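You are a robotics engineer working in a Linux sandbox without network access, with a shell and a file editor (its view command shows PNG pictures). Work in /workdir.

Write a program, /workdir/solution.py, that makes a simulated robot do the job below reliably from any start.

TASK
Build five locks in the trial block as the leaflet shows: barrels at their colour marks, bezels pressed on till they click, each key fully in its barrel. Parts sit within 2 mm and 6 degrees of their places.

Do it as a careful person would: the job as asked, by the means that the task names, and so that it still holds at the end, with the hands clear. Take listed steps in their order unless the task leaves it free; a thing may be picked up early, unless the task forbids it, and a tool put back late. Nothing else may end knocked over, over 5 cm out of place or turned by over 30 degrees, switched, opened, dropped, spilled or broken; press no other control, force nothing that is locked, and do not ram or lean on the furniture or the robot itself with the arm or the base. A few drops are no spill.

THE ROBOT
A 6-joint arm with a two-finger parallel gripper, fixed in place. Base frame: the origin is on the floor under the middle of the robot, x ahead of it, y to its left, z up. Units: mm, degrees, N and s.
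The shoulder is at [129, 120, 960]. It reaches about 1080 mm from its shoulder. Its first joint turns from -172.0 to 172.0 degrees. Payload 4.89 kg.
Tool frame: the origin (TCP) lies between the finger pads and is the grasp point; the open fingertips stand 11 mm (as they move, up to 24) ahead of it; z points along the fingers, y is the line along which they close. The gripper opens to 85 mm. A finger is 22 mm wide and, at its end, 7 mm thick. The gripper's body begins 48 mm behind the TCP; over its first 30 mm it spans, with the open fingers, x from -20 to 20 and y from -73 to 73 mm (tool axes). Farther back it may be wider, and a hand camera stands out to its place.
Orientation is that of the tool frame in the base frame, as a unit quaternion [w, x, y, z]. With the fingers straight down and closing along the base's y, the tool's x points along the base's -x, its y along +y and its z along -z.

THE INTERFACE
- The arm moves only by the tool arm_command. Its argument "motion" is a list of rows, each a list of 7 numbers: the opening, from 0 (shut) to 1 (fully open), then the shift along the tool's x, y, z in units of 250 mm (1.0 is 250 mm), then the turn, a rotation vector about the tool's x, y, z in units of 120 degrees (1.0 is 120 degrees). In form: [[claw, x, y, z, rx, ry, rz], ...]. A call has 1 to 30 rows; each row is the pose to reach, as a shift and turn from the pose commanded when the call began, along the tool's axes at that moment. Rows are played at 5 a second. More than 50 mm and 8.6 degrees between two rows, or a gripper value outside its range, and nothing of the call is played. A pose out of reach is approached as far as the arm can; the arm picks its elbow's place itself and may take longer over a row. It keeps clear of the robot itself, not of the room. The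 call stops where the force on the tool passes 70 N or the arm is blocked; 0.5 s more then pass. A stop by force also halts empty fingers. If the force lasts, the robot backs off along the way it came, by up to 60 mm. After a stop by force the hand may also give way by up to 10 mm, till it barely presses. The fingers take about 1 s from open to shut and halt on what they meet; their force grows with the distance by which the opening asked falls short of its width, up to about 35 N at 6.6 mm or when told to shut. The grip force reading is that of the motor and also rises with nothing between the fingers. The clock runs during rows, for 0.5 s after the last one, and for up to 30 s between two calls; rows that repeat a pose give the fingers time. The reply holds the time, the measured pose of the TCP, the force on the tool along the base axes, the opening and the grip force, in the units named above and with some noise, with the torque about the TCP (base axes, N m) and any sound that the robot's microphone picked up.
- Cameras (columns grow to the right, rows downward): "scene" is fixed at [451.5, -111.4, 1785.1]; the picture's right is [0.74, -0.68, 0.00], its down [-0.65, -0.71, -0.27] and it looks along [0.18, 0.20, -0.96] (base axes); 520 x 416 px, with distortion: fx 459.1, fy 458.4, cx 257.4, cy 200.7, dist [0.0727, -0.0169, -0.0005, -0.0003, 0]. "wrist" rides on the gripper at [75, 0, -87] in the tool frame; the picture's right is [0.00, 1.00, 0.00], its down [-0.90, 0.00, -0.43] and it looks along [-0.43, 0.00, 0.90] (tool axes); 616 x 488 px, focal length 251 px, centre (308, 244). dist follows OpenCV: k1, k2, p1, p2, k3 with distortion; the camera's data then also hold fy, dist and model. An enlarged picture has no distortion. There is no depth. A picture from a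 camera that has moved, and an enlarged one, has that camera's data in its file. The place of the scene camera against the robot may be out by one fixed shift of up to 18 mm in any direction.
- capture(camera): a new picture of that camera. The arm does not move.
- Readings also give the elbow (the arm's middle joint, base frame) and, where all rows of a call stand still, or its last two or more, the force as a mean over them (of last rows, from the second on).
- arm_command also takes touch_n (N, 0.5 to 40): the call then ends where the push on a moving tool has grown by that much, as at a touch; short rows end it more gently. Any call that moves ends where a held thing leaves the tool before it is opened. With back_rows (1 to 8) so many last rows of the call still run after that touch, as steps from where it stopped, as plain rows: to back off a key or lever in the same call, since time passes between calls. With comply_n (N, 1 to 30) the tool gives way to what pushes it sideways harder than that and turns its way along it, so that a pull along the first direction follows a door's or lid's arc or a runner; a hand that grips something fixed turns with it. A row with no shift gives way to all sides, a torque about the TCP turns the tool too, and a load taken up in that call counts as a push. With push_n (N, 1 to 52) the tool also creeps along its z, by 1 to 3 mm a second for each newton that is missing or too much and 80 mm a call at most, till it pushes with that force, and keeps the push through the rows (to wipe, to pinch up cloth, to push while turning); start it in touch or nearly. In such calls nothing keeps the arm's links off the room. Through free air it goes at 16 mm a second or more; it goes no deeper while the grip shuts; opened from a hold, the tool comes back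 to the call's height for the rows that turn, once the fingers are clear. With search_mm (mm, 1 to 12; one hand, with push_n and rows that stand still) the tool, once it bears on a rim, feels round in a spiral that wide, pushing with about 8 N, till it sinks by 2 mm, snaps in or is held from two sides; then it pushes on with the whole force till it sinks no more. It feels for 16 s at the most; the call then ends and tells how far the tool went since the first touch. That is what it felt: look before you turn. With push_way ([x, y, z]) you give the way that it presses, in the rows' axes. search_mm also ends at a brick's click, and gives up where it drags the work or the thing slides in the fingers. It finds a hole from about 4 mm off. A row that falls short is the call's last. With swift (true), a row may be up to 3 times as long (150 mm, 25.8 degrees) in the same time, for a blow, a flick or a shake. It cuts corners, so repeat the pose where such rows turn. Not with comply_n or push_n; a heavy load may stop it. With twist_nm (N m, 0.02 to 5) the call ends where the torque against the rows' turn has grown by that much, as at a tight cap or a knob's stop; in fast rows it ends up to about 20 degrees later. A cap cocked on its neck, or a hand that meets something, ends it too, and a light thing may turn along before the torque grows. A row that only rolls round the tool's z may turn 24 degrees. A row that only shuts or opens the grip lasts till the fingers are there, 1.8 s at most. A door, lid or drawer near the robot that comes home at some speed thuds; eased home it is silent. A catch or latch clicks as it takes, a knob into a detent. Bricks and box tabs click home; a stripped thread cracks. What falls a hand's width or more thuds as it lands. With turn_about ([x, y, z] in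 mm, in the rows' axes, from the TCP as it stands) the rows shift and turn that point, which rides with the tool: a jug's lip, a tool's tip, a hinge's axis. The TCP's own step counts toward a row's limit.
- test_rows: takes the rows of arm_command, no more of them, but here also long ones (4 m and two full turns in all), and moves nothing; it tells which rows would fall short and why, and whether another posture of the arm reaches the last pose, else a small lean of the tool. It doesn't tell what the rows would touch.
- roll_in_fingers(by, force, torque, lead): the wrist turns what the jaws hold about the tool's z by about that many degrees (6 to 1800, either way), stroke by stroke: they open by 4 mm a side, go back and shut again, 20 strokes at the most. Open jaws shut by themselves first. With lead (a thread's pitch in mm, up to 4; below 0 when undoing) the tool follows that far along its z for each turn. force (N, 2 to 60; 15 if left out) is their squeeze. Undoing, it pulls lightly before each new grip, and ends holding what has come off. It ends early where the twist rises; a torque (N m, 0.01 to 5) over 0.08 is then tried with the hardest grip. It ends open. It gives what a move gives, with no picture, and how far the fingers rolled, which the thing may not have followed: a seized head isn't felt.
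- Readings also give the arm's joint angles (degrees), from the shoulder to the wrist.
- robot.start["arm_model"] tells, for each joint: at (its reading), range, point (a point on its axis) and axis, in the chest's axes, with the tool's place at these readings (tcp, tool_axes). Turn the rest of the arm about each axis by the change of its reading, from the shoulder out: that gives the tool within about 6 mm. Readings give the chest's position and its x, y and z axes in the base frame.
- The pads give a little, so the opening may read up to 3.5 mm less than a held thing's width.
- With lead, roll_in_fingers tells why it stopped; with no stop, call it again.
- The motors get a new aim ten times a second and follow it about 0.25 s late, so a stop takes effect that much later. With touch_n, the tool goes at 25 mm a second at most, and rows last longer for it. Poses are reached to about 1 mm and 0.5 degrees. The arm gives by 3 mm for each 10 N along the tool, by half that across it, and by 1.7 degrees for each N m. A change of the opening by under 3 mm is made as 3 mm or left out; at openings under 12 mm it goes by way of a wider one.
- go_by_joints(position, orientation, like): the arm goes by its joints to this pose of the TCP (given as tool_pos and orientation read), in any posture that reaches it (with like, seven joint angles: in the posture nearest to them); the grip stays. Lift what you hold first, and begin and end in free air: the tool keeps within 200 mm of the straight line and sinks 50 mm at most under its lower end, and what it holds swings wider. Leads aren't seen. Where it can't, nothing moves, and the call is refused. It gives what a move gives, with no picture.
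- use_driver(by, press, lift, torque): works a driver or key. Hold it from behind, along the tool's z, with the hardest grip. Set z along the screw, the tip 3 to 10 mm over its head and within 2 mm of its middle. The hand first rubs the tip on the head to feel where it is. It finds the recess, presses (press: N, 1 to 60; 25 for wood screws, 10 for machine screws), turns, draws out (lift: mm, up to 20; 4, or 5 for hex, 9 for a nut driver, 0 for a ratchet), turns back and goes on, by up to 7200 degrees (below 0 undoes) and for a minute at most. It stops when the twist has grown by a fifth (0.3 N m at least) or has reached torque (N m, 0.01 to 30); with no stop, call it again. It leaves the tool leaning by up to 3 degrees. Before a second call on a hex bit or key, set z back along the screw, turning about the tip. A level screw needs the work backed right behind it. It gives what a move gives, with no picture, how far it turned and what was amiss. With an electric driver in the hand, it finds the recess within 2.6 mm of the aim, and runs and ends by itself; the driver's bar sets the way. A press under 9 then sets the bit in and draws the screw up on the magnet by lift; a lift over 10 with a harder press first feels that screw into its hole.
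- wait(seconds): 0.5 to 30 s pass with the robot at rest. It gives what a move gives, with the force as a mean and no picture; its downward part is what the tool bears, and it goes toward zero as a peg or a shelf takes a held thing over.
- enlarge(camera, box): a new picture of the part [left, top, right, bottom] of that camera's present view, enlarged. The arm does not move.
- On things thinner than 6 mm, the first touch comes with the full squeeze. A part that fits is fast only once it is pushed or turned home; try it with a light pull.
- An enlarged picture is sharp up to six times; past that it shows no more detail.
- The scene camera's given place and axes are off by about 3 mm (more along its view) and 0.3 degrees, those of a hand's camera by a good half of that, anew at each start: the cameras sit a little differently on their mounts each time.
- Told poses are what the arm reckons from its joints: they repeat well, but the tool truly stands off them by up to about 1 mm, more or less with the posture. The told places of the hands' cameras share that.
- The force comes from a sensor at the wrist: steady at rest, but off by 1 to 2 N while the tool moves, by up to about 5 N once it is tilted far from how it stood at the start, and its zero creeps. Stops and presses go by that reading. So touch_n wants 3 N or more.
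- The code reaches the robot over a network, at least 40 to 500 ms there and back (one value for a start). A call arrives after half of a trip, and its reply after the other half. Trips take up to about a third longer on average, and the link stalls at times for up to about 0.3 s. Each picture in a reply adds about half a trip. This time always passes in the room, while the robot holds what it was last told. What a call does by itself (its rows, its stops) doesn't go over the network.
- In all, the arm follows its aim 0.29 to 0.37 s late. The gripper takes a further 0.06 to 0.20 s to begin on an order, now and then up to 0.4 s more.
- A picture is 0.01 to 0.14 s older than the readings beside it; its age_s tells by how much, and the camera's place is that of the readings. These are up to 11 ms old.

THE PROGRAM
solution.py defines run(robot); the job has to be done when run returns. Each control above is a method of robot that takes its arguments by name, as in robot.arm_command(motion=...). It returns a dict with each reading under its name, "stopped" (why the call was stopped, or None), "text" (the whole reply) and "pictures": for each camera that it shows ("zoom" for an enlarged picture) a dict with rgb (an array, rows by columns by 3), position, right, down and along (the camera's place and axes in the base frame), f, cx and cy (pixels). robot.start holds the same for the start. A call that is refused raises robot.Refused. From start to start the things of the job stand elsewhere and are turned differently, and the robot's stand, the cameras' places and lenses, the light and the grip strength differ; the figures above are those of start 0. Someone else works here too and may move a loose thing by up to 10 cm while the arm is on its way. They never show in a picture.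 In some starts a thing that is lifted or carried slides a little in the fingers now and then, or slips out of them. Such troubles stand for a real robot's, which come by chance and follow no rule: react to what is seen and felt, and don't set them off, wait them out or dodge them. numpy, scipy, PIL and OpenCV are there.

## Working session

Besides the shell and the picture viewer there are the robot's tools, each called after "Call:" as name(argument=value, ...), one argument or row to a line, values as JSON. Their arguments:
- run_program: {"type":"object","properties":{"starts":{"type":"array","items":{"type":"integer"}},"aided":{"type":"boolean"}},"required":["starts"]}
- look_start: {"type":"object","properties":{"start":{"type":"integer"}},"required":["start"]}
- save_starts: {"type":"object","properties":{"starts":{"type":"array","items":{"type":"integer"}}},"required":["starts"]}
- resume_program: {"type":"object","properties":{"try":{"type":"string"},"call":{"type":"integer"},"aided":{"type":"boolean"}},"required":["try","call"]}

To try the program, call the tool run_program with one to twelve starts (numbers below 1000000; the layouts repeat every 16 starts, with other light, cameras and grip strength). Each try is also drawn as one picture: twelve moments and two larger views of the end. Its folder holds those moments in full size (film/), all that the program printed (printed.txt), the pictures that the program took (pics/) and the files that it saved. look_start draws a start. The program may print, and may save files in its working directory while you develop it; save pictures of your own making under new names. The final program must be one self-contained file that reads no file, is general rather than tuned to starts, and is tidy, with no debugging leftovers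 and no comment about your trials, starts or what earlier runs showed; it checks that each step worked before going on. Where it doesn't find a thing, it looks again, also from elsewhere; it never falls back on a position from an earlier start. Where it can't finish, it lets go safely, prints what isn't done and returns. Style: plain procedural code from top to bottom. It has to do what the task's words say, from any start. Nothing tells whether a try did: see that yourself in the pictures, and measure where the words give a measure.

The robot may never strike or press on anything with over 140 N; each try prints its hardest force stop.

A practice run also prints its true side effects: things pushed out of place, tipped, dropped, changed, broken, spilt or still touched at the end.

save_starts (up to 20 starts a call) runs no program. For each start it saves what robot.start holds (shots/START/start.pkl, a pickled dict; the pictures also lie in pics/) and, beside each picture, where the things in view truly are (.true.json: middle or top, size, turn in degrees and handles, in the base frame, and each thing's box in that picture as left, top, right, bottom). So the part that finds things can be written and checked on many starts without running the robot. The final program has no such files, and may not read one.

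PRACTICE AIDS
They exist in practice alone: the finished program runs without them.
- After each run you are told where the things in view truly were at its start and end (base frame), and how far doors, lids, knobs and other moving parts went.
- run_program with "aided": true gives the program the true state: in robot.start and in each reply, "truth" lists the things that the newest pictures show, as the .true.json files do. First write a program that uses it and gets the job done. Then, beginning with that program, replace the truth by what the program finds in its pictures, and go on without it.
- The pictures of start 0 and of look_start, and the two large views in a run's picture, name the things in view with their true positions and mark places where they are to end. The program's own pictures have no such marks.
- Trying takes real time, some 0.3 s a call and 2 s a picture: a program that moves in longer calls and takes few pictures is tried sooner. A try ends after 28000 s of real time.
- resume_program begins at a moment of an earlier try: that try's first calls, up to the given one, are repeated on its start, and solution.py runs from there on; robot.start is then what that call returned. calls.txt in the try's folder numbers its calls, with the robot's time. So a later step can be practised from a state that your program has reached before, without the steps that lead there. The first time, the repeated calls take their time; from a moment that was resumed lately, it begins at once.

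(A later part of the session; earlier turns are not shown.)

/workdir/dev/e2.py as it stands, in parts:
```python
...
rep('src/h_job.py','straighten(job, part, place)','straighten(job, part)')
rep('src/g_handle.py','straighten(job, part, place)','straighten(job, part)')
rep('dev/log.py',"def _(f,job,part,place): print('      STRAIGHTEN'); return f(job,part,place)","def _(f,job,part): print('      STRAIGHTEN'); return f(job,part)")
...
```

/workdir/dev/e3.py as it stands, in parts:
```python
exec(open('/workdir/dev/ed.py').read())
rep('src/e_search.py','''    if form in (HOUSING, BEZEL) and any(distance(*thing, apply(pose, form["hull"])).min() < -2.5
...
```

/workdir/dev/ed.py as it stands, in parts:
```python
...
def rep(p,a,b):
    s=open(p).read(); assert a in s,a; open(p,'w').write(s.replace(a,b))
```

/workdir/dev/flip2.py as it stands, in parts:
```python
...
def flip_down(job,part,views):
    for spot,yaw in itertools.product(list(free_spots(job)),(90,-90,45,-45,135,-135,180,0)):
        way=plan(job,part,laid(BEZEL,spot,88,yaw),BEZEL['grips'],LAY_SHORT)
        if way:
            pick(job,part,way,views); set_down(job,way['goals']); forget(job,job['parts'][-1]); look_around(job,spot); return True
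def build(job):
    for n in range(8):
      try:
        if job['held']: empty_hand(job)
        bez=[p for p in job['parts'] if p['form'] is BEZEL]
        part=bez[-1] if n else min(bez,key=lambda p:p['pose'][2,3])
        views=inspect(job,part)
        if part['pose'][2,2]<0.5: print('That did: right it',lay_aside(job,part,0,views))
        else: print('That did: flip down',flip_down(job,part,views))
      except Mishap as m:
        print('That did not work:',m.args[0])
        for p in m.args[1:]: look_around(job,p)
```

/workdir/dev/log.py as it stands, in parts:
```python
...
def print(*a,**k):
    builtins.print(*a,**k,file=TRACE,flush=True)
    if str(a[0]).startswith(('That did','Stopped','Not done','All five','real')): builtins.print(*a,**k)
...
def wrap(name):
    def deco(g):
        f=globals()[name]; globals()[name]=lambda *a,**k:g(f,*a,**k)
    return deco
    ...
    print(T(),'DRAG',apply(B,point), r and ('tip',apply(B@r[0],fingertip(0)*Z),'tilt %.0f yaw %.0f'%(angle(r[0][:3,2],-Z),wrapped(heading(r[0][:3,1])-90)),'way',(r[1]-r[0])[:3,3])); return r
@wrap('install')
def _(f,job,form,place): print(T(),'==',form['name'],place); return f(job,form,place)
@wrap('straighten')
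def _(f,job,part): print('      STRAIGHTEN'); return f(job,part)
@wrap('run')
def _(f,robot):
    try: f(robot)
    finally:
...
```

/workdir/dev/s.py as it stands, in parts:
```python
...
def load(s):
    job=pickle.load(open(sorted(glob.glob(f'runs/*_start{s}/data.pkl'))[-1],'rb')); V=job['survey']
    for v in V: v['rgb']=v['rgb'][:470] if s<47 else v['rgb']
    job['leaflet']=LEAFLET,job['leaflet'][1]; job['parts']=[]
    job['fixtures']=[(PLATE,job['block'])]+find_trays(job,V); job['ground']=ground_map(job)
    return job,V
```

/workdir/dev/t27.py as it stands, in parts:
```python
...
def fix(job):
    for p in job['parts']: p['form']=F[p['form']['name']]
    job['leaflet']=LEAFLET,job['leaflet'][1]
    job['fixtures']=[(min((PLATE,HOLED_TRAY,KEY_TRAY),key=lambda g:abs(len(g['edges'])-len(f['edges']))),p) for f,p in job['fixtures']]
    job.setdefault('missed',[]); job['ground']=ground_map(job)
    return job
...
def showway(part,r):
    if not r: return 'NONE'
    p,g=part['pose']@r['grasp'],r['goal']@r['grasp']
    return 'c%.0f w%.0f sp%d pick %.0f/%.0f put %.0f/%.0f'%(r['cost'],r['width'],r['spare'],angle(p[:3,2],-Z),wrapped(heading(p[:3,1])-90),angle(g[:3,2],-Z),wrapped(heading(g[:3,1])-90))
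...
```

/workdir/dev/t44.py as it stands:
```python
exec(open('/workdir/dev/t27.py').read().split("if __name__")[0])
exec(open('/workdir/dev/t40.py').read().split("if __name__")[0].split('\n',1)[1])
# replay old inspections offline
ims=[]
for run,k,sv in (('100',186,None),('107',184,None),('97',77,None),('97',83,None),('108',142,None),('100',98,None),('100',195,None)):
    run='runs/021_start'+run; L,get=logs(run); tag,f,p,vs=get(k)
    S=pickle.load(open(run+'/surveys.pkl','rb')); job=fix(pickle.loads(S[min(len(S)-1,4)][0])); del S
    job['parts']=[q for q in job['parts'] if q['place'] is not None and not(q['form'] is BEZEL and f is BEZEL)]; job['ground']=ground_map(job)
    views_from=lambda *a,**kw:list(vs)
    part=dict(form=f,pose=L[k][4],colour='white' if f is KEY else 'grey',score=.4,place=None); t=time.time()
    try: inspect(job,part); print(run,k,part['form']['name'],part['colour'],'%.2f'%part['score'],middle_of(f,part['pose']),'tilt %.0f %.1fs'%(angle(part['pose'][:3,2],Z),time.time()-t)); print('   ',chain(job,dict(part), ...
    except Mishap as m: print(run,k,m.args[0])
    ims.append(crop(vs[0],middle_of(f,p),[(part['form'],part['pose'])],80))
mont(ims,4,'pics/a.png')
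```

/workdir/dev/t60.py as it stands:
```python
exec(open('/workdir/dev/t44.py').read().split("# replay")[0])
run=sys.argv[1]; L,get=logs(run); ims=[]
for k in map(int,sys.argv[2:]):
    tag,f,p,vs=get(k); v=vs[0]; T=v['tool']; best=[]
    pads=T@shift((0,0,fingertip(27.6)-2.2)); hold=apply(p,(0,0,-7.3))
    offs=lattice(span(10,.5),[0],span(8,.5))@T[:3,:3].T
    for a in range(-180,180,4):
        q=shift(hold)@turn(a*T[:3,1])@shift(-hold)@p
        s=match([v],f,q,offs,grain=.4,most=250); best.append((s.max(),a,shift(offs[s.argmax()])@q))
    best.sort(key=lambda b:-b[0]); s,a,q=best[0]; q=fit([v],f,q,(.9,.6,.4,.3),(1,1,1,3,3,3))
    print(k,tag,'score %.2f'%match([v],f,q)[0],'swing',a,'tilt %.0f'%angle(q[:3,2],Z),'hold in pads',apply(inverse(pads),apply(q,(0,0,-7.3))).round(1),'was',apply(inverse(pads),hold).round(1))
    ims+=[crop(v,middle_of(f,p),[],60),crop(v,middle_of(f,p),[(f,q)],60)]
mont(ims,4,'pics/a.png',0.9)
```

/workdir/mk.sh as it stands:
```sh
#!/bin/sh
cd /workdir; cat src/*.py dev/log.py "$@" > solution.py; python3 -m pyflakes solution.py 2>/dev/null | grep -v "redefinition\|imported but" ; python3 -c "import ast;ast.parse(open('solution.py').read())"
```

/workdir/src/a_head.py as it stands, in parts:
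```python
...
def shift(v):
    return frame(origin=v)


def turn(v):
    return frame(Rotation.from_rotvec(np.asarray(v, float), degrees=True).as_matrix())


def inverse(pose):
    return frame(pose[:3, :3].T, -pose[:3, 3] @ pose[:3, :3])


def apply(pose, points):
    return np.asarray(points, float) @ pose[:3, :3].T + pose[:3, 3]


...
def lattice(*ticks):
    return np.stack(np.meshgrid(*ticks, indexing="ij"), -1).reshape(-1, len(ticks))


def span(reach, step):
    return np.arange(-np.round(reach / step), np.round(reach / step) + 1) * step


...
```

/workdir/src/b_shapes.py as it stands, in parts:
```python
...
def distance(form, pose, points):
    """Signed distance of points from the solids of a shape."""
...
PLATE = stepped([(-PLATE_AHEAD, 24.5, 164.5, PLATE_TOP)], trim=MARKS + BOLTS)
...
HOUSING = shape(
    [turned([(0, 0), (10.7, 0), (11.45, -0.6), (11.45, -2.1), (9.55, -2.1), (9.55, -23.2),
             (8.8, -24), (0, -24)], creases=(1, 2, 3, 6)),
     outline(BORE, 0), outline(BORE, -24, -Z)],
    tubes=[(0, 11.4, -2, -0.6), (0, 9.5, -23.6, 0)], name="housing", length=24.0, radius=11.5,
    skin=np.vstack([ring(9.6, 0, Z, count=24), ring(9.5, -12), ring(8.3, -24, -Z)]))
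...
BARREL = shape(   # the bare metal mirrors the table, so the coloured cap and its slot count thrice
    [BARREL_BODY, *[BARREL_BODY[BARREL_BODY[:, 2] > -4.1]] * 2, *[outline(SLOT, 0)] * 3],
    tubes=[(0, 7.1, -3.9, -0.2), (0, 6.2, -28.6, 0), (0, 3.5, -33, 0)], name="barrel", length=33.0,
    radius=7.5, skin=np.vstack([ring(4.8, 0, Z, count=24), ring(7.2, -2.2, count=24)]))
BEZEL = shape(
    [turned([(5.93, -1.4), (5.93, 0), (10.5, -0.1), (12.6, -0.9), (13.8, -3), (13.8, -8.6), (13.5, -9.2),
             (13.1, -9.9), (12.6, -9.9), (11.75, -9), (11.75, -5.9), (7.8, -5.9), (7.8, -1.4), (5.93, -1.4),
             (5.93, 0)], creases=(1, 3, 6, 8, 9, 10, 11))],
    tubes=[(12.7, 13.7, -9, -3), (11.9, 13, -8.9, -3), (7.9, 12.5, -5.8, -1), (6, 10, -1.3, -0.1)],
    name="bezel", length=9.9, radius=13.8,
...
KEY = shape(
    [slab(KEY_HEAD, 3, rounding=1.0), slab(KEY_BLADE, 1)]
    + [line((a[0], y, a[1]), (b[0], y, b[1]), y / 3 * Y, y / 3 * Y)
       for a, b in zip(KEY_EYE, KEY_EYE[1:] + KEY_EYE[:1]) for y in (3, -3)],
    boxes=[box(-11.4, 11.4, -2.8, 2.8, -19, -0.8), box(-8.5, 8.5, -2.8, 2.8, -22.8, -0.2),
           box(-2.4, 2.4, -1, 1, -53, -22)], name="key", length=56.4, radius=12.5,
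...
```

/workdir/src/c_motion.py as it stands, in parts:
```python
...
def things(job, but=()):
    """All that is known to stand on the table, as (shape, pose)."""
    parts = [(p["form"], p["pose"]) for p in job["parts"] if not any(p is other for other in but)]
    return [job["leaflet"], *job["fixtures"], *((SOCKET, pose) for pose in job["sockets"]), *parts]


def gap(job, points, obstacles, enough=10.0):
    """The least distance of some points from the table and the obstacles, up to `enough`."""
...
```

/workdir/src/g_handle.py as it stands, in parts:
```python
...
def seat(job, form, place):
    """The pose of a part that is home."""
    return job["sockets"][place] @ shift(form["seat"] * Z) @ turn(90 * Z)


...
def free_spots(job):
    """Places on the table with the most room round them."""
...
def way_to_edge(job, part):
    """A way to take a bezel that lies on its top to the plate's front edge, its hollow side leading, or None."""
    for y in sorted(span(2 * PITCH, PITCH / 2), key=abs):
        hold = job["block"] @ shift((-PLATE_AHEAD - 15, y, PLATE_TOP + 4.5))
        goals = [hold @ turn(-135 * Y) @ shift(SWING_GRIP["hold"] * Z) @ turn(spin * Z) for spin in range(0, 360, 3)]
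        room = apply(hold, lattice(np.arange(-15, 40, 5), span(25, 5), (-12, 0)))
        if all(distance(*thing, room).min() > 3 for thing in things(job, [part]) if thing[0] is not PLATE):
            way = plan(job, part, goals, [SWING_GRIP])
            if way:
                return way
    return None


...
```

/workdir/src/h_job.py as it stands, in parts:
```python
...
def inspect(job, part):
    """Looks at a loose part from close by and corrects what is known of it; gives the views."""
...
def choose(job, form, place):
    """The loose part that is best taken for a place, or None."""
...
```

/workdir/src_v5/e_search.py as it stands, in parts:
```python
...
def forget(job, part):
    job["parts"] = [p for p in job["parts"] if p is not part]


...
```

Call:
run_program(
  starts=[5,11],
)

```text
start 5: the program ran to its end; ended at 399 s after 201 calls; force stops 0; side effects: none; picture: runs/033_start5/film.png
truly, at the start (base frame, mm): lock housing middle [601.0, -39.0, 752.0], turned 126.0 degrees; red barrel middle [728.0, 56.0, 764.0], turned 29.0 degrees; lock housing middle [647.0, 180.0, 752.0], turned 13.0 degrees; yellow barrel middle [701.0, 304.0, 756.0], turned -84.0 degrees; lock housing middle [777.0, -68.0, 752.0], turned -12.0 degrees; green barrel middle [721.0, -67.0, 756.0], turned -9.0 degrees; lock housing middle [910.0, 122.0, 752.0], turned -21.0 degrees; blue barrel middle [625.0, 134.0, 756.0], turned -140.0 degrees; lock housing middle [854.0, 168.0, 752.0], turned -21.0 degrees; white barrel middle [736.0, 184.0, 764.0], turned 40.0 degrees; chrome bezel middle [733.0, -137.0, 753.0], turned -58.0 degrees; red trial key middle [769.0, -237.0, 776.0], turned -93.0 degrees; chrome bezel middle [642.0, -170.0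, 745.0], turned 104.0 degrees; yellow trial key middle [764.0, -337.0, 776.0], turned -93.0 degrees; chrome bezel middle [636.0, -278.0, 745.0], turned -96.0 degrees; green trial key middle [771.0, -187.0, 776.0], turned -93.0 degrees
truly, at the end (base frame, mm): 
That did: flip down True
That did: right it True
That did: right it True
That did: right it True
That did: right it True
That did: right it True
That did: right it True
That did: right it True
Not done: housing 1, housing 2, housing 3, housing 4, housing 5, barrel 1, barrel 2, barrel 3, barrel 4, barrel 5, bezel 1, bezel 2, bezel 3, bezel 4, bezel 5, key 1, key 2, key 3, key 4, key 5
real 536 s

start 11: the program ran to its end; ended at 483 s after 295 calls; force stops 0; side effects: none; picture: runs/033_start11/film.png
truly, at the start (base frame, mm): lock housing middle [789.0, 237.0, 752.0], turned 127.0 degrees; red barrel middle [735.0, 5.0, 764.0], turned -90.0 degrees; lock housing middle [930.0, 177.0, 752.0], turned 13.0 degrees; yellow barrel middle [732.0, 229.0, 756.0], turned -145.0 degrees; lock housing middle [774.0, -150.0, 752.0], turned -140.0 degrees; green barrel middle [788.0, -100.0, 756.0], turned -85.0 degrees; lock housing middle [724.0, -159.0, 752.0], turned 148.0 degrees; blue barrel middle [681.0, -47.0, 756.0], turned -130.0 degrees; lock housing middle [876.0, 90.0, 752.0], turned -42.0 degrees; white barrel middle [659.0, 68.0, 756.0], turned -177.0 degrees; chrome bezel middle [673.0, -123.0, 745.0], turned 176.0 degrees; red trial key middle [818.0, -320.0, 776.0], turned -90.0 degrees; chrome bezel middle [666.0, -276.0, 745.0], turned -176.0 degrees; yellow trial key middle [818.0, -420.0, 776.0], turned -90.0 degrees; chrome bezel middle [748.0, -318.0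, 753.0], turned -90.0 degrees; green trial key middle [819.0, -270.0, 776.0], turned -90.0 degrees
truly, at the end (base frame, mm): lock housing middle [789.0, 237.0, 752.0], turned 127.0 degrees; lock housing middle [930.0, 177.0, 752.0], turned 13.0 degrees; yellow barrel middle [732.0, 229.0, 756.0], turned -145.0 degrees; lock housing middle [774.0, -150.0, 752.0], turned -140.0 degrees; green barrel middle [788.0, -100.0, 756.0], turned -85.0 degrees; lock housing middle [724.0, -159.0, 752.0], turned 148.0 degrees; lock housing middle [876.0, 90.0, 752.0], turned -42.0 degrees; white barrel middle [659.0, 68.0, 756.0], turned -177.0 degrees; chrome bezel middle [673.0, -123.0, 745.0], turned 176.0 degrees; red trial key middle [818.0, -320.0, 776.0], turned -90.0 degrees; chrome bezel middle [666.0, -276.0, 745.0], turned -176.0 degrees; yellow trial key middle [818.0, -420.0, 776.0], turned -90.0 degrees; chrome bezel middle [748.0, -318.0, 753.0], turned -90.0 degrees; green trial key middle [819.0, -270.0, 776.0], turned -90.0 degrees; chrome bezel middle [684.0, -378.0, 745.0], turned -166.0 degrees; blue trial key middle [819.0, -220.0, 776.0], turned -90.0 degrees
That did: flip down True
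That did: right it True
That did: flip down True
That did: right it True
That did: flip down True
That did: right it True
That did: flip down True
That did: right it True
Not done: housing 1, housing 2, housing 3, housing 4, housing 5, barrel 1, barrel 2, barrel 3, barrel 4, barrel 5, bezel 1, bezel 2, bezel 3, bezel 4, bezel 5, key 1, key 2, key 3, key 4, key 5
real 638 s
```

```bash
cd /workdir && for s in 5 11; do grep -v "peak\|target\|shut\|held\|pick b" runs/033_start$s/trace.txt | cut -c1-190 | head -60; done; python3 dev/t60.py runs/033_start11 $(grep "  pic" runs/033_start11/trace.txt | awk '{print $2}')
```

```text
  86 SURVEY 20 views 12s gone new bezg0.69[ 636. -277.  744.] bezg0.75[ 722. -252.  753.] bezg0.66[ 677. -328.  752.] bezg0.65[ 642. -169.  745.] bezg0.74[ 733. -136.  753.] bary0.87[701. 30
 103 #1   INSPECTED bezel [ 636.6 -277.3  748.8] d [ 0.5  0.1 -0.1] turn [-0.  -0.1  0.5] tilt 0.0 yaw -3.0 score 0.67 grey
      plan 2.1s cost 21.4 spare 12 w 28 pick tilt 45 yaw -63 put tilt 43 yaw -90 [-4.8  0.  18.8]
      down set_down [-0.3  0.4  0.9] [-0.2, 0.4, 0.2] TOUCH
 145 SURVEY 6 views 2s gone new bezg0.69[ 668. -423.  744.] lacking []
That did: flip down True
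 152 #5   INSPECTED bezel [ 667.9 -421.8  739.5] d [-0.2  1.6 -9.3] turn [-179.4  -10.8   -0.5] tilt 179.5 yaw -0.3 score 0.80 grey
      plan 0.1s NONE
      plan 0.1s NONE
      plan 0.1s NONE
      plan 0.1s cost 0.0 spare 12 w 28 pick tilt 1 yaw -0 put tilt 0 yaw 0 [ 0.   0.  26.7]
      down set_down [ 0.5 -0.2  0. ] [-0.1, 0.0, 0.1] TOUCH
That did: right it True
 187 #9   INSPECTED bezel [784.9 340.  740.2] d [0.1 0.  0.6] turn [  -0.2    0.8 -172.1] tilt 179.4 yaw -7.9 score 0.78 grey
      plan 0.1s NONE
      plan 0.1s NONE
      plan 0.1s NONE
      plan 0.1s cost 0.1 spare 12 w 28 pick tilt 1 yaw 7 put tilt 0 yaw -3 [ 0.   0.  26.7]
      down set_down [0.5 0.4 0.4] [-0.3, -0.6, -0.2] TOUCH
That did: right it True
 222 #13  INSPECTED bezel [ 666.3 -440.1  739.4] d [ 0.8  0.  -0.3] turn [ -0.2  -0.5 -17.9] tilt 179.4 yaw -0.1 score 0.77 grey
      plan 0.1s NONE
      plan 0.1s NONE
      plan 0.1s NONE
      plan 0.1s cost 0.0 spare 12 w 28 pick tilt 1 yaw -0 put tilt 0 yaw 0 [ 0.   0.  26.7]
      down set_down [ 1.  -0.6 -0. ] [0.2, -0.6, -0.1] TOUCH
That did: right it True
 257 #17  INSPECTED bezel [785.5 339.6 739.4] d [ 0.6 -0.4 -0.3] turn [-0.5 -0.3 -4.2] tilt 179.4 yaw 4.2 score 0.78 grey
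      plan 0.1s NONE
      plan 0.1s NONE
      plan 0.1s NONE
      plan 0.1s cost 0.1 spare 12 w 28 pick tilt 1 yaw 4 put tilt 0 yaw 0 [ 0.   0.  26.7]
      down set_down [0.3 0.4 0. ] [0.5, -0.1, 0.6] TOUCH
That did: right it True
 292 #21  INSPECTED bezel [ 665.6 -438.9  737.1] d [ 0.1  1.2 -2.6] turn [-0.3 -1.7  4.6] tilt 178.3 yaw -4.6 score 0.74 grey
      plan 0.1s NONE
      plan 0.1s NONE
      plan 0.1s NONE
      plan 0.3s cost 2.3 spare 12 w 28 pick tilt 2 yaw 10 put tilt 0 yaw -3 [ 0.   0.  27.9]
      down set_down [ 0.2 -0.5 -0.1] [0.2, 0.0, 0.1] TOUCH
That did: right it True
 331 #26  INSPECTED bezel [784.8 339.9 739.3] d [-0.  -0.1 -0.4] turn [-1.   0.1  1.4] tilt 179.0 yaw -19.4 score 0.75 grey
      plan 0.1s NONE
      plan 0.1s NONE
      plan 0.1s NONE
      plan 0.1s cost 0.2 spare 12 w 28 pick tilt 1 yaw 11 put tilt 0 yaw 0 [ 0.   0.  26.7]
      down set_down [ 0.4 -0.   0.1] [0.1, -1.2, 0.2] TOUCH
That did: right it True
 365 #30  INSPECTED bezel [ 665.5 -439.9  739.6] d [ 0.   0.2 -0.1] turn [ -0.2  -0.4 -32.3] tilt 179.5 yaw 2.3 score 0.76 grey
      plan 0.1s NONE
      plan 0.1s NONE
      plan 0.1s NONE
      plan 0.1s cost 0.0 spare 12 w 28 pick tilt 0 yaw 2 put tilt 0 yaw 0 [ 0.   0.  26.7]
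      down set_down [0.1 0.5 0.1] [0.8, -0.6, 0.2] TOUCH
That did: right it True
Not done: housing 1, housing 2, housing 3, housing 4, housing 5, barrel 1, barrel 2, barrel 3, barrel 4, barrel 5, bezel 1, bezel 2, bezel 3, bezel 4, bezel 5, key 1, key 2, key 3, key 4, ke
block [865.2 -59.9 739.7] 0.1
real 536 s
  74 SURVEY 20 views 14s gone new bezg0.70[ 748. -319.  753.] bezg0.67[ 666. -277.  745.] bezg0.67[ 672. -123.  745.] bezg0.60[ 684. -379.  745.] bezg0.59[ 802. -549.  744.] barb0.86[681. -4
  94 #1   INSPECTED bezel [ 802.4 -548.6  749. ] d [-0.1  0.2 -0. ] turn [-0.  -0.1  1.5] tilt 0.2 yaw 1.6 score 0.76 grey
      plan 0.3s NONE
      plan 0.4s cost 21.7 spare 12 w 28 pick tilt 40 yaw 2 put tilt 48 yaw -90 [ 5.1  0.  18.5]
      down set_down [-0.2 -0.1  1.8] [-2.5, 1.5, 2.6] TOUCH
 136 SURVEY 6 views 2s gone new bezg0.59[874. 254. 743.] lacking []
That did: flip down True
 142 #5   INSPECTED bezel [874.2 254.3 739.1] d [ 0.4  0.5 -9.1] turn [180.   -1.4   0.9] tilt 179.2 yaw -3.8 score 0.75 grey
      plan 0.1s NONE
      plan 0.1s NONE
      plan 0.1s NONE
      plan 0.1s cost 8.7 spare 12 w 28 pick tilt 46 yaw -49 put tilt 0 yaw 0 [12.2  0.  26.5]
 153 SWING
  swept [-57.1   0.4  16.3] [-0.2, 0.2, 0.2] 26.7 None
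  swept [-30.   -0.2  16. ] [-5.8, -0.2, 1.3] 26.7 None
  swept [-27.1   0.4  41.4] [0.0, 0.3, -0.4] 26.7 None
  pic 8
 187 SURVEY 6 views 2s gone new bezg0.62[864. 269. 745.] lacking []
That did: right it True
 194 #10  INSPECTED bezel [864.  269.2 749.7] d [ 0.2  0.2 -0.2] turn [ 0.  -0.   1.4] tilt 0.0 yaw 8.1 score 0.70 grey
      plan 0.7s cost 19.5 spare 12 w 28 pick tilt 40 yaw -22 put tilt 48 yaw 90 [ 5.1  0.  17.3]
      down set_down [0.4 0.2 1.7] [1.8, -1.0, -1.2] TOUCH
 230 SURVEY 6 views 2s gone new bezg0.62[712. 303. 744.] lacking []
That did: flip down True
 238 #14  INSPECTED bezel [712.  303.4 739.8] d [-0.1  0.2 -9.5] turn [179.9   3.1  -0.1] tilt 179.7 yaw 13.1 score 0.74 grey
      plan 0.1s NONE
      plan 0.1s NONE
      plan 0.1s NONE
      plan 0.1s cost 8.0 spare 12 w 28 pick tilt 45 yaw -2 put tilt 0 yaw 0 [10.2 -0.  26.5]
 248 SWING
  swept [-59.3   0.1  16.7] [-0.3, 0.2, 0.0] 26.7 None
  swept [-30.6   0.1  16.6] [-6.4, -0.3, 1.9] 26.7 None
  swept [-29.2   0.1  40.9] [-0.4, -0.1, -0.3] 26.7 None
  pic 17
 286 SURVEY 6 views 2s gone new bezg0.61[864. 270. 745.] lacking []
That did: right it True
 293 #19  INSPECTED bezel [864.2 270.  750.3] d [ 0.4  0.4 -0.1] turn [-0.  -0.  -1.6] tilt 0.1 yaw -4.4 score 0.73 grey
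      plan 0.9s cost 19.0 spare 12 w 28 pick tilt 45 yaw -4 put tilt 43 yaw 90 [ 4.8  0.  17.6]
      down set_down [ 0.2 -0.1  0.9] [1.8, -0.7, -0.5] TOUCH
 330 SURVEY 6 views 2s gone new bezg0.60[718. 308. 746.] lacking []
That did: flip down True
 338 #23  INSPECTED bezel [717.8 306.5 739. ] d [ -0.   -1.2 -11.6] turn [179.5   5.8   0.9] tilt 179.3 yaw 7.0 score 0.75 grey
      plan 0.1s NONE
      plan 0.1s NONE
      plan 0.1s NONE
      plan 0.1s cost 8.4 spare 12 w 28 pick tilt 46 yaw -8 put tilt 0 yaw 0 [12.2 -0.  26.5]
 348 SWING
  swept [-57.9   0.2  16. ] [-0.4, 0.4, 0.3] 27.3 None
  swept [-31.1  -0.4  17.2] [-6.5, 0.7, 1.8] 26.7 None
  swept [-28.4  -0.1  41.6] [-0.5, 0.4, -0.4] 26.7 None
  pic 27
 386 SURVEY 6 views 1s gone new bezg0.61[867. 269. 744.] lacking []
That did: right it True
 392 #29  INSPECTED bezel [866.5 269.5 749.2] d [-0.   0.1 -0. ] turn [-0.  -0.1 -0.2] tilt 0.1 yaw 2.4 score 0.74 grey
      plan 0.6s cost 21.7 spare 12 w 28 pick tilt 40 yaw 2 put tilt 48 yaw 90 [ 5.1  0.  18.5]
      down set_down [0.2 0.3 1.6] [2.1, -0.8, -1.2] TOUCH
 426 SURVEY 6 views 2s gone new bezg0.58[718. 305. 744.] lacking []
That did: flip down True
 434 #33  INSPECTED bezel [717.5 305.4 739. ] d [-0.2  0.  -9.8] turn [179.7   3.4   1. ] tilt 179.3 yaw -15.3 score 0.74 grey
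      plan 0.1s NONETraceback (most recent call last):
  File "/workdir/dev/t60.py", line 3, in <module>
    for k in map(int,sys.argv[2:]):
             ~~~^^^^^^^^^^^^^^^^^^
ValueError: invalid literal for int() with base 10: '#2'
```

```bash
cd /workdir && python3 - <<'EOF'
exec(open('dev/ed.py').read())
rep('src/g_handle.py','''        room = apply(hold, lattice(np.arange(-15, 40, 5), span(25, 5), (-12, 0)))
        if all(distance(*thing, room).min() > 3 for thing in things(job, [part]) if thing[0] is not PLATE):
''','''        swept_over = apply(hold, lattice(np.arange(-15, 43, 3), span(24, 4), [0]))
        if gap(job, np.vstack([swept_over, apply(goals[0], BEZEL["hull"])]), things(job, [part])) > 2:
''')
EOF
./mk.sh; cat dev/lib.py | head -12; cat > dev/t61.py <<'EOF'
exec(open('/workdir/dev/t27.py').read().split("if __name__")[0])
import glob
seen={}
for d in sorted(glob.glob('/workdir/runs/02[5-9]_start*'),reverse=True):
    s=int(d.split('start')[1])
    if s%16 in seen: continue
    try: st=pickle.load(open(d+'/surveys.pkl','rb'))[0][0]
    except Exception as e: continue
    job=fix(pickle.loads(st)); seen[s%16]=1
    job['parts']=[p for p in job['parts'] if p['form'] in (BEZEL,KEY)]
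    for k in range(5):
        for f in (HOUSING,BARREL,BEZEL): job['parts'].append(dict(form=f,pose=seat(job,f,k),colour='grey',score=1,place=k))
    out=[]
    for spot in list(free_spots(job)):
        part=dict(form=BEZEL,pose=shift(spot)@turn(180*X),colour='grey',score=1,place=None); job['parts'].append(part)
        w=way_to_edge(job,part); out.append(showway(part,w)+(' y%.0f'%apply(inverse(job['block']),w['goal'][:3,3])[1] if w else '')); forget(job,part)
    print(s%16,job['block'][:3,3].round(),[apply(inverse(job['block']),p[:3,3])[:2].round() for f,p in job['fixtures'][1:]],out,flush=True)
EOF
python3 dev/t61.py
```

```text
import pickle,time,glob,json,sys,os
exec(''.join(open(f).read() for f in sorted(glob.glob('/workdir/src/*.py'))))
np.set_printoptions(precision=2,suppress=True,linewidth=170)
def mont(ims,cols,path,sc=1):
    ims=[cv2.resize(i,None,fx=sc,fy=sc,interpolation=cv2.INTER_AREA) for i in ims]
    while len(ims)%cols: ims.append(np.zeros_like(ims[0]))
    cv2.imwrite(path,np.vstack([np.hstack(ims[i:i+cols]) for i in range(0,len(ims),cols)]))
def overlay(v,items,gain=1):
    im=np.clip(v['rgb'][...,::-1].astype(float)*gain,0,255).astype(np.uint8).copy()
    for k,(form,pose) in enumerate(items):
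        P,_=seen_edges(v,form,pose,[o for j,o in enumerate(items) if j!=k])
        for q in project(v,apply(pose,P)):
15 [ 915. -161.  739.] [array([-145.,  165.]), array([-125., -154.])] ['c8 w28 sp12 pick 45/0 put 0/-0 y0', 'c8 w28 sp12 pick 45/0 put 0/-0 y0', 'c8 w28 sp12 pick 45/0 put 0/-0 y0']
14 [ 915. -161.  741.] [array([-145.,  165.]), array([-121., -224.])] ['c8 w28 sp12 pick 45/0 put 0/-0 y0', 'c8 w28 sp12 pick 45/0 put 0/-0 y0', 'c8 w28 sp12 pick 45/0 put 0/-0 y0']
13 [ 915. -111.  741.] [array([-137.,  148.]), array([-145., -166.])] ['c8 w28 sp12 pick 45/0 put 0/-0 y0', 'c8 w28 sp12 pick 45/0 put 0/-0 y0', 'c8 w28 sp12 pick 45/0 put 0/-0 y0']
10 [915. -10. 741.] [array([-145.,  165.]), array([-145., -165.])] ['c8 w28 sp12 pick 45/0 put 0/-0 y0', 'c8 w28 sp12 pick 45/0 put 0/-0 y0', 'c8 w28 sp12 pick 45/0 put 0/-0 y0']
9 [ 915. -111.  740.] [array([-145.,  165.]), array([-126., -142.])] ['c8 w28 sp12 pick 45/0 put 0/-0 y0', 'c8 w28 sp12 pick 45/0 put 0/-0 y0', 'c8 w28 sp12 pick 45/0 put 0/-0 y0']
8 [915. -60. 740.] [array([-139.,  187.]), array([-145., -166.])] ['c8 w28 sp12 pick 45/0 put 0/-0 y-0', 'c8 w28 sp12 pick 45/0 put 0/-0 y-0', 'c8 w28 sp12 pick 45/0 put 0/-0 y-0']
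7 [915. -61. 740.] [array([-142.,  178.]), array([-123., -169.])] ['c8 w28 sp12 pick 45/0 put 0/-0 y0', 'c8 w28 sp12 pick 45/0 put 0/-0 y0', 'c8 w28 sp12 pick 45/0 put 0/-0 y0']
6 [ 915. -111.  741.] [array([-145.,  165.]), array([-137., -184.])] ['c8 w28 sp12 pick 45/0 put 0/-0 y0', 'c8 w28 sp12 pick 45/0 put 0/-0 y0', 'c8 w28 sp12 pick 45/0 put 0/-0 y0']
3 [ 815. -160.  741.] [array([-145.,  165.]), array([-145., -165.])] ['c8 w28 sp12 pick 45/0 put 0/0 y0', 'c8 w28 sp12 pick 45/0 put 0/0 y0', 'c8 w28 sp12 pick 45/0 put 0/0 y0']
2 [ 865. -210.  740.] [array([-145.,  165.]), array([-146., -165.])] ['c8 w28 sp12 pick 45/0 put 0/0 y0', 'c8 w28 sp12 pick 45/0 put 0/0 y0', 'c8 w28 sp12 pick 45/-30 put 0/0 y0']
1 [ 865. -109.  740.] [array([-145.,  165.]), array([-118., -196.])] ['c8 w28 sp12 pick 45/0 put 0/0 y0', 'c8 w28 sp12 pick 45/0 put 0/0 y0', 'c8 w28 sp12 pick 45/0 put 0/0 y0']
0 [816. -60. 740.] [array([-145.,  165.]), array([-118., -207.])] ['c8 w28 sp12 pick 45/0 put 0/-0 y0', 'c8 w28 sp12 pick 45/0 put 0/-0 y0', 'c8 w28 sp12 pick 45/-30 put 0/-0 y0']
4 [ 815. -161.  742.] [array([-146.,  164.]), array([-152., -170.])] ['c8 w28 sp12 pick 45/0 put 0/-0 y0', 'c8 w28 sp12 pick 45/0 put 0/-0 y0', 'c8 w28 sp12 pick 45/0 put 0/-0 y0']
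5 [866. -61. 741.] [array([-131.,  174.]), array([-131., -175.])] ['c8 w28 sp12 pick 45/0 put 0/-0 y0', 'c8 w28 sp12 pick 45/0 put 0/-0 y0', 'c8 w28 sp12 pick 45/0 put 0/-0 y0']
```

```bash
cd /workdir && python3 - <<'EOF'
s=open('dev/flip2.py').read()
s=s[:s.index('def build(job)')]+'''@wrap('install')
def _(f,job,form,place):
    if form is BEZEL and place==3 and 'flipped' not in JOB:
        JOB['flipped']=1; part=choose(job,form,place)
        if part: print('That did: flip down',flip_down(job,part,inspect(job,part)))
    return f(job,form,place)
'''
open('dev/flip3.py','w').write(s)
EOF
./mk.sh dev/flip3.py
```

```text
(no output)
```

Call:
run_program(
  starts=[144,145,146,147,149,151],
)

```text
start 144: the program ran to its end; ended at 1182 s after 695 calls; force stops 0; side effects: none; picture: runs/034_start144/film.png
truly, at the start (base frame, mm): lock housing middle [723.0, -56.0, 750.0], turned -171.0 degrees; red barrel middle [579.0, 40.0, 756.0], turned 59.0 degrees; lock housing middle [753.0, 167.0, 752.0], turned 24.0 degrees; yellow barrel middle [694.0, 264.0, 756.0], turned 95.0 degrees; lock housing middle [551.0, 124.0, 752.0], turned -27.0 degrees; green barrel middle [668.0, -79.0, 756.0], turned 12.0 degrees; lock housing middle [709.0, -85.0, 752.0], turned 75.0 degrees; blue barrel middle [654.0, 108.0, 764.0], turned -16.0 degrees; lock housing middle [599.0, 248.0, 752.0], turned 122.0 degrees; white barrel middle [583.0, 125.0, 747.0], turned 85.0 degrees; chrome bezel middle [605.0, -57.0, 745.0], turned -122.0 degrees; red trial key middle [731.0, -262.0, 776.0], turned -80.0 degrees; chrome bezel middle [660.0, -198.0, 753.0], turned -44.0 degrees; yellow trial key middle [749.0, -360.0, 776.0], turned -80.0 degrees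; chrome bezel middle [591.0, -237.0, 745.0], turned 153.0 degrees; green trial key middle [723.0, -213.0, 776.0], turned -80.0 degrees
truly, at the end (base frame, mm): red barrel middle [815.0, 52.0, 771.0], turned 90.0 degrees; yellow barrel middle [815.0, -4.0, 771.0], turned 90.0 degrees; green barrel middle [815.0, -60.0, 771.0], turned 89.0 degrees; lock housing middle [815.0, -172.0, 771.0], turned 90.0 degrees; white barrel middle [815.0, -172.0, 771.0], turned 90.0 degrees; chrome bezel middle [815.0, -60.0, 784.0], turned -113.0 degrees; red trial key middle [815.0, 52.0, 786.0], turned -90.0 degrees; chrome bezel middle [815.0, -172.0, 784.0], turned -40.0 degrees; yellow trial key middle [816.0, -4.0, 786.0], turned -90.0 degrees; chrome bezel middle [815.0, -116.0, 784.0], turned 155.0 degrees; green trial key middle [815.0, -60.0, 786.0], turned -90.0 degrees; chrome bezel middle [815.0, 52.0, 784.0], turned -159.0 degrees; blue trial key middle [815.0, -116.0, 786.0], turned -90.0 degrees; chrome bezel middle [815.0, -4.0, 784.0], turned -81.0 degrees; white trial key middle [815.0, -172.0, 786.0], turned -90.0 degrees; leaflet middle [1030.0, 26.0, 873.0], turned -105.0 degrees
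That did not work: the fingers did not close on the part
That did not work: a housing slipped out of the fingers
That did not work: a housing is no longer where it was
That did not work: a barrel is no longer where it was
That did: flip down True
All five locks are built.
real 1596 s

start 145: the program ran to its end; ended at 834 s after 569 calls; force stops 0; side effects: none; picture: runs/034_start145/film.png
truly, at the start (base frame, mm): lock housing middle [649.0, -141.0, 752.0], turned 124.0 degrees; red barrel middle [712.0, 35.0, 764.0], turned 170.0 degrees; lock housing middle [843.0, 235.0, 752.0], turned 155.0 degrees; yellow barrel middle [753.0, 258.0, 756.0], turned -32.0 degrees; lock housing middle [695.0, 246.0, 752.0], turned 103.0 degrees; green barrel middle [752.0, -144.0, 756.0], turned -123.0 degrees; lock housing middle [635.0, -93.0, 752.0], turned -68.0 degrees; blue barrel middle [634.0, 125.0, 756.0], turned 28.0 degrees; lock housing middle [624.0, -363.0, 752.0], turned -112.0 degrees; white barrel middle [715.0, 158.0, 764.0], turned -83.0 degrees; chrome bezel middle [695.0, -243.0, 753.0], turned -64.0 degrees; red trial key middle [782.0, -301.0, 776.0], turned -81.0 degrees; chrome bezel middle [615.0, -208.0, 745.0], turned -86.0 degrees; yellow trial key middle [799.0, -400.0, 776.0], turned -81.0 degrees; chrome bezel middle [677.0, -320.0, 749.0], turned -136.0 degrees; green trial key middle [774.0, -252.0, 776.0], turned -81.0 degrees
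truly, at the end (base frame, mm): lock housing middle [865.0, -222.0, 771.0], turned 90.0 degrees; red barrel middle [865.0, 2.0, 771.0], turned 91.0 degrees; yellow barrel middle [865.0, -54.0, 771.0], turned -90.0 degrees; green barrel middle [865.0, -110.0, 771.0], turned -90.0 degrees; blue barrel middle [865.0, -166.0, 771.0], turned 90.0 degrees; white barrel middle [865.0, -222.0, 771.0], turned -90.0 degrees; chrome bezel middle [865.0, -166.0, 784.0], turned -69.0 degrees; red trial key middle [865.0, 2.0, 786.0], turned -90.0 degrees; chrome bezel middle [865.0, -110.0, 784.0], turned -90.0 degrees; yellow trial key middle [865.0, -54.0, 786.0], turned -90.0 degrees; chrome bezel middle [865.0, 2.0, 784.0], turned -150.0 degrees; green trial key middle [865.0, -110.0, 786.0], turned -90.0 degrees; chrome bezel middle [865.0, -222.0, 784.0], turned 167.0 degrees; blue trial key middle [865.0, -167.0, 786.0], turned -90.0 degrees; chrome bezel middle [865.0, -54.0, 784.0], turned -161.0 degrees; white trial key middle [865.0, -223.0, 786.0], turned -90.0 degrees
That did: flip down True
All five locks are built.
real 1182 s

start 146: the program ran to its end; ended at 2540 s after 1201 calls; force stops 0; side effects: none; picture: runs/034_start146/film.png
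truly, at the start (base frame, mm): lock housing middle [847.0, 34.0, 752.0], turned -175.0 degrees; red barrel middle [685.0, -95.0, 764.0], turned -90.0 degrees; lock housing middle [710.0, 147.0, 752.0], turned -147.0 degrees; yellow barrel middle [630.0, 134.0, 756.0], turned -138.0 degrees; lock housing middle [613.0, -243.0, 752.0], turned 137.0 degrees; green barrel middle [790.0, -189.0, 756.0], turned 21.0 degrees; lock housing middle [807.0, -17.0, 752.0], turned 28.0 degrees; blue barrel middle [670.0, -199.0, 756.0], turned -163.0 degrees; lock housing middle [627.0, -173.0, 752.0], turned 143.0 degrees; white barrel middle [623.0, -116.0, 756.0], turned 94.0 degrees; chrome bezel middle [619.0, -300.0, 745.0], turned -2.0 degrees; red trial key middle [755.0, -376.0, 776.0], turned -90.0 degrees; chrome bezel middle [685.0, -325.0, 753.0], turned -90.0 degrees; yellow trial key middle [755.0, -476.0, 776.0], turned -90.0 degrees; chrome bezel middle [648.0, -375.0, 749.0], turned 128.0 degrees; green trial key middle [755.0, -326.0, 776.0], turned -90.0 degrees
truly, at the end (base frame, mm): red barrel middle [865.0, -98.0, 771.0], turned -90.0 degrees; lock housing middle [865.0, -98.0, 771.0], turned -90.0 degrees; yellow barrel middle [865.0, -154.0, 771.0], turned -90.0 degrees; blue barrel middle [865.0, -266.0, 771.0], turned -90.0 degrees; white barrel middle [865.0, -322.0, 771.0], turned 90.0 degrees; chrome bezel middle [865.0, -266.0, 784.0], turned -3.0 degrees; red trial key middle [755.0, -376.0, 776.0], turned -90.0 degrees; chrome bezel middle [865.0, -322.0, 784.0], turned -85.0 degrees; yellow trial key middle [865.0, -154.0, 786.0], turned -90.0 degrees; chrome bezel middle [648.0, -375.0, 749.0], turned 128.0 degrees; green trial key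 middle [865.0, -211.0, 786.0], turned -91.0 degrees; chrome bezel middle [865.0, -210.0, 784.0], turned 157.0 degrees; blue trial key middle [865.0, -266.0, 786.0], turned -90.0 degrees; chrome bezel middle [865.0, -154.0, 784.0], turned 8.0 degrees; white trial key middle [865.0, -322.0, 786.0], turned -90.0 degrees; leaflet middle [1070.0, -232.0, 873.0], turned -80.0 degrees
That did not work: the block is not seen
That did not work: the fingers met something on their way down
That did: flip down True
That did not work: no bezel is found where one was seen
That did not work: no bezel is found where one was seen
That did not work: no bezel is found where one was seen
That did not work: no bezel is found where one was seen
That did not work: no bezel is found where one was seen
That did not work: a bezel is no longer where it was
That did not work: no bezel is found where one was seen
That did not work: no bezel is found where one was seen
That did not work: no bezel is found where one was seen
That did not work: no bezel is found where one was seen
Not done: bezel 5, key 5
real 3543 s

start 147: the program ran to its end; ended at 1450 s after 904 calls; force stops 0; side effects: none; picture: runs/034_start147/film.png
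truly, at the start (base frame, mm): lock housing middle [768.0, 44.0, 752.0], turned -122.0 degrees; red barrel middle [579.0, -44.0, 747.0], turned 98.0 degrees; lock housing middle [608.0, -163.0, 752.0], turned 112.0 degrees; yellow barrel middle [584.0, 141.0, 756.0], turned 80.0 degrees; lock housing middle [752.0, -153.0, 752.0], turned -71.0 degrees; green barrel middle [580.0, -115.0, 756.0], turned -114.0 degrees; lock housing middle [659.0, 83.0, 760.0], turned 140.0 degrees; blue barrel middle [585.0, 31.0, 756.0], turned -17.0 degrees; lock housing middle [677.0, -161.0, 752.0], turned 39.0 degrees; white barrel middle [579.0, 91.0, 756.0], turned -48.0 degrees; chrome bezel middle [635.0, -225.0, 753.0], turned -90.0 degrees; red trial key middle [705.0, -326.0, 776.0], turned -90.0 degrees; chrome bezel middle [582.0, -247.0, 745.0], turned -78.0 degrees; yellow trial key middle [705.0, -426.0, 776.0], turned -90.0 degrees; chrome bezel middle [602.0, -344.0, 750.0], turned -163.0 degrees; green trial key middle [705.0, -276.0, 776.0], turned -90.0 degrees
truly, at the end (base frame, mm): red barrel middle [815.0, -48.0, 771.0], turned -90.0 degrees; lock housing middle [815.0, -272.0, 771.0], turned -91.0 degrees; green barrel middle [815.0, -160.0, 771.0], turned -90.0 degrees; blue barrel middle [815.0, -216.0, 771.0], turned -89.0 degrees; white barrel middle [815.0, -272.0, 771.0], turned -91.0 degrees; chrome bezel middle [815.0, -272.0, 784.0], turned -91.0 degrees; red trial key middle [815.0, -48.0, 786.0], turned -90.0 degrees; chrome bezel middle [815.0, -216.0, 784.0], turned -79.0 degrees; yellow trial key middle [815.0, -104.0, 786.0], turned -91.0 degrees; chrome bezel middle [815.0, -104.0, 784.0], turned -69.0 degrees; green trial key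 middle [815.0, -160.0, 786.0], turned -91.0 degrees; chrome bezel middle [815.0, -160.0, 784.0], turned 131.0 degrees; blue trial key middle [815.0, -216.0, 786.0], turned -90.0 degrees; chrome bezel middle [815.0, -48.0, 784.0], turned -135.0 degrees; white trial key middle [815.0, -272.0, 786.0], turned -90.0 degrees; leaflet middle [1038.0, -185.0, 873.0], turned -83.0 degrees
That did not work: the fingers did not close on the part
That did not work: a barrel slipped out of the fingers
That did not work: a bezel slipped out of the fingers
That did: flip down True
That did not work: the fingers did not close on the part
That did not work: no bezel is found where one was seen
That did not work: no bezel is found where one was seen
All five locks are built.
real 2076 s

start 149: the program ran to its end; ended at 1330 s after 698 calls; force stops 0; side effects: none; picture: runs/034_start149/film.png
truly, at the start (base frame, mm): lock housing middle [601.0, -39.0, 752.0], turned 126.0 degrees; red barrel middle [728.0, 56.0, 764.0], turned 29.0 degrees; lock housing middle [647.0, 180.0, 752.0], turned 13.0 degrees; yellow barrel middle [701.0, 304.0, 756.0], turned -84.0 degrees; lock housing middle [777.0, -68.0, 752.0], turned -12.0 degrees; green barrel middle [721.0, -67.0, 756.0], turned -9.0 degrees; lock housing middle [910.0, 122.0, 752.0], turned -21.0 degrees; blue barrel middle [625.0, 134.0, 756.0], turned -140.0 degrees; lock housing middle [854.0, 168.0, 752.0], turned -21.0 degrees; white barrel middle [736.0, 184.0, 764.0], turned 40.0 degrees; chrome bezel middle [733.0, -137.0, 753.0], turned -58.0 degrees; red trial key middle [769.0, -237.0, 776.0], turned -93.0 degrees; chrome bezel middle [642.0, -170.0, 745.0], turned 104.0 degrees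; yellow trial key middle [764.0, -337.0, 776.0], turned -93.0 degrees; chrome bezel middle [636.0, -278.0, 745.0], turned -96.0 degrees; green trial key middle [771.0, -187.0, 776.0], turned -93.0 degrees
truly, at the end (base frame, mm): red barrel middle [865.0, 52.0, 771.0], turned 89.0 degrees; yellow barrel middle [865.0, -4.0, 771.0], turned 90.0 degrees; lock housing middle [865.0, -172.0, 771.0], turned -89.0 degrees; green barrel middle [865.0, -60.0, 771.0], turned -91.0 degrees; blue barrel middle [865.0, -116.0, 771.0], turned -91.0 degrees; white barrel middle [865.0, -172.0, 771.0], turned 90.0 degrees; chrome bezel middle [865.0, -172.0, 784.0], turned -49.0 degrees; red trial key middle [865.0, 52.0, 786.0], turned -91.0 degrees; chrome bezel middle [865.0, -60.0, 784.0], turned 110.0 degrees; yellow trial key middle [865.0, -5.0, 786.0], turned -90.0 degrees; chrome bezel middle [865.0, 52.0, 784.0], turned 80.0 degrees; green trial key middle [865.0, -60.0, 786.0], turned -90.0 degrees; chrome bezel middle [865.0, -116.0, 784.0], turned 171.0 degrees; blue trial key middle [865.0, -117.0, 786.0], turned -90.0 degrees; chrome bezel middle [865.0, -4.0, 784.0], turned 23.0 degrees; white trial key middle [865.0, -172.0, 786.0], turned -90.0 degrees
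That did not work: a housing slipped out of the fingers
That did not work: a housing slipped out of the fingers
That did not work: a housing is no longer where it was
That did not work: a barrel slipped out of the fingers
That did: flip down True
All five locks are built.
real 1788 s

start 151: the program ran to its end; ended at 1298 s after 665 calls; force stops 0; side effects: none; picture: runs/034_start151/film.png
truly, at the start (base frame, mm): lock housing middle [666.0, 215.0, 752.0], turned 13.0 degrees; red barrel middle [766.0, 113.0, 764.0], turned -105.0 degrees; lock housing middle [674.0, -27.0, 752.0], turned -140.0 degrees; yellow barrel middle [723.0, 226.0, 764.0], turned 99.0 degrees; lock housing middle [961.0, 146.0, 752.0], turned 175.0 degrees; green barrel middle [767.0, 15.0, 764.0], turned 34.0 degrees; lock housing middle [831.0, -49.0, 752.0], turned 90.0 degrees; blue barrel middle [697.0, 106.0, 756.0], turned -100.0 degrees; lock housing middle [688.0, -128.0, 752.0], turned -105.0 degrees; white barrel middle [778.0, 278.0, 756.0], turned -116.0 degrees; chrome bezel middle [784.0, -94.0, 749.0], turned 18.0 degrees; red trial key middle [827.0, -228.0, 776.0], turned -88.0 degrees; chrome bezel middle [776.0, -150.0, 753.0], turned -135.0 degrees; yellow trial key middle [831.0, -328.0, 776.0], turned -88.0 degrees; chrome bezel middle [757.0, -230.0, 753.0], turned -88.0 degrees; green trial key middle [825.0, -178.0, 776.0], turned -88.0 degrees
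truly, at the end (base frame, mm): red barrel middle [915.0, 52.0, 771.0], turned -88.0 degrees; yellow barrel middle [915.0, -4.0, 771.0], turned 90.0 degrees; green barrel middle [915.0, -60.0, 771.0], turned 90.0 degrees; lock housing middle [915.0, -172.0, 771.0], turned 89.0 degrees; blue barrel middle [915.0, -116.0, 771.0], turned -91.0 degrees; white barrel middle [915.0, -172.0, 771.0], turned -90.0 degrees; chrome bezel middle [915.0, 52.0, 784.0], turned 111.0 degrees; red trial key middle [915.0, 52.0, 786.0], turned -89.0 degrees; chrome bezel middle [915.0, -172.0, 784.0], turned -116.0 degrees; yellow trial key middle [915.0, -4.0, 786.0], turned -90.0 degrees; chrome bezel middle [915.0, -116.0, 784.0], turned -94.0 degrees; green trial key middle [915.0, -60.0, 786.0], turned -90.0 degrees; chrome bezel middle [915.0, -60.0, 784.0], turned 38.0 degrees; blue trial key middle [915.0, -117.0, 786.0], turned -91.0 degrees; chrome bezel middle [915.0, -4.0, 784.0], turned 165.0 degrees; white trial key middle [915.0, -173.0, 786.0], turned -90.0 degrees
That did not work: a housing slipped out of the fingers
That did: flip down True
All five locks are built.
real 1671 s
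```

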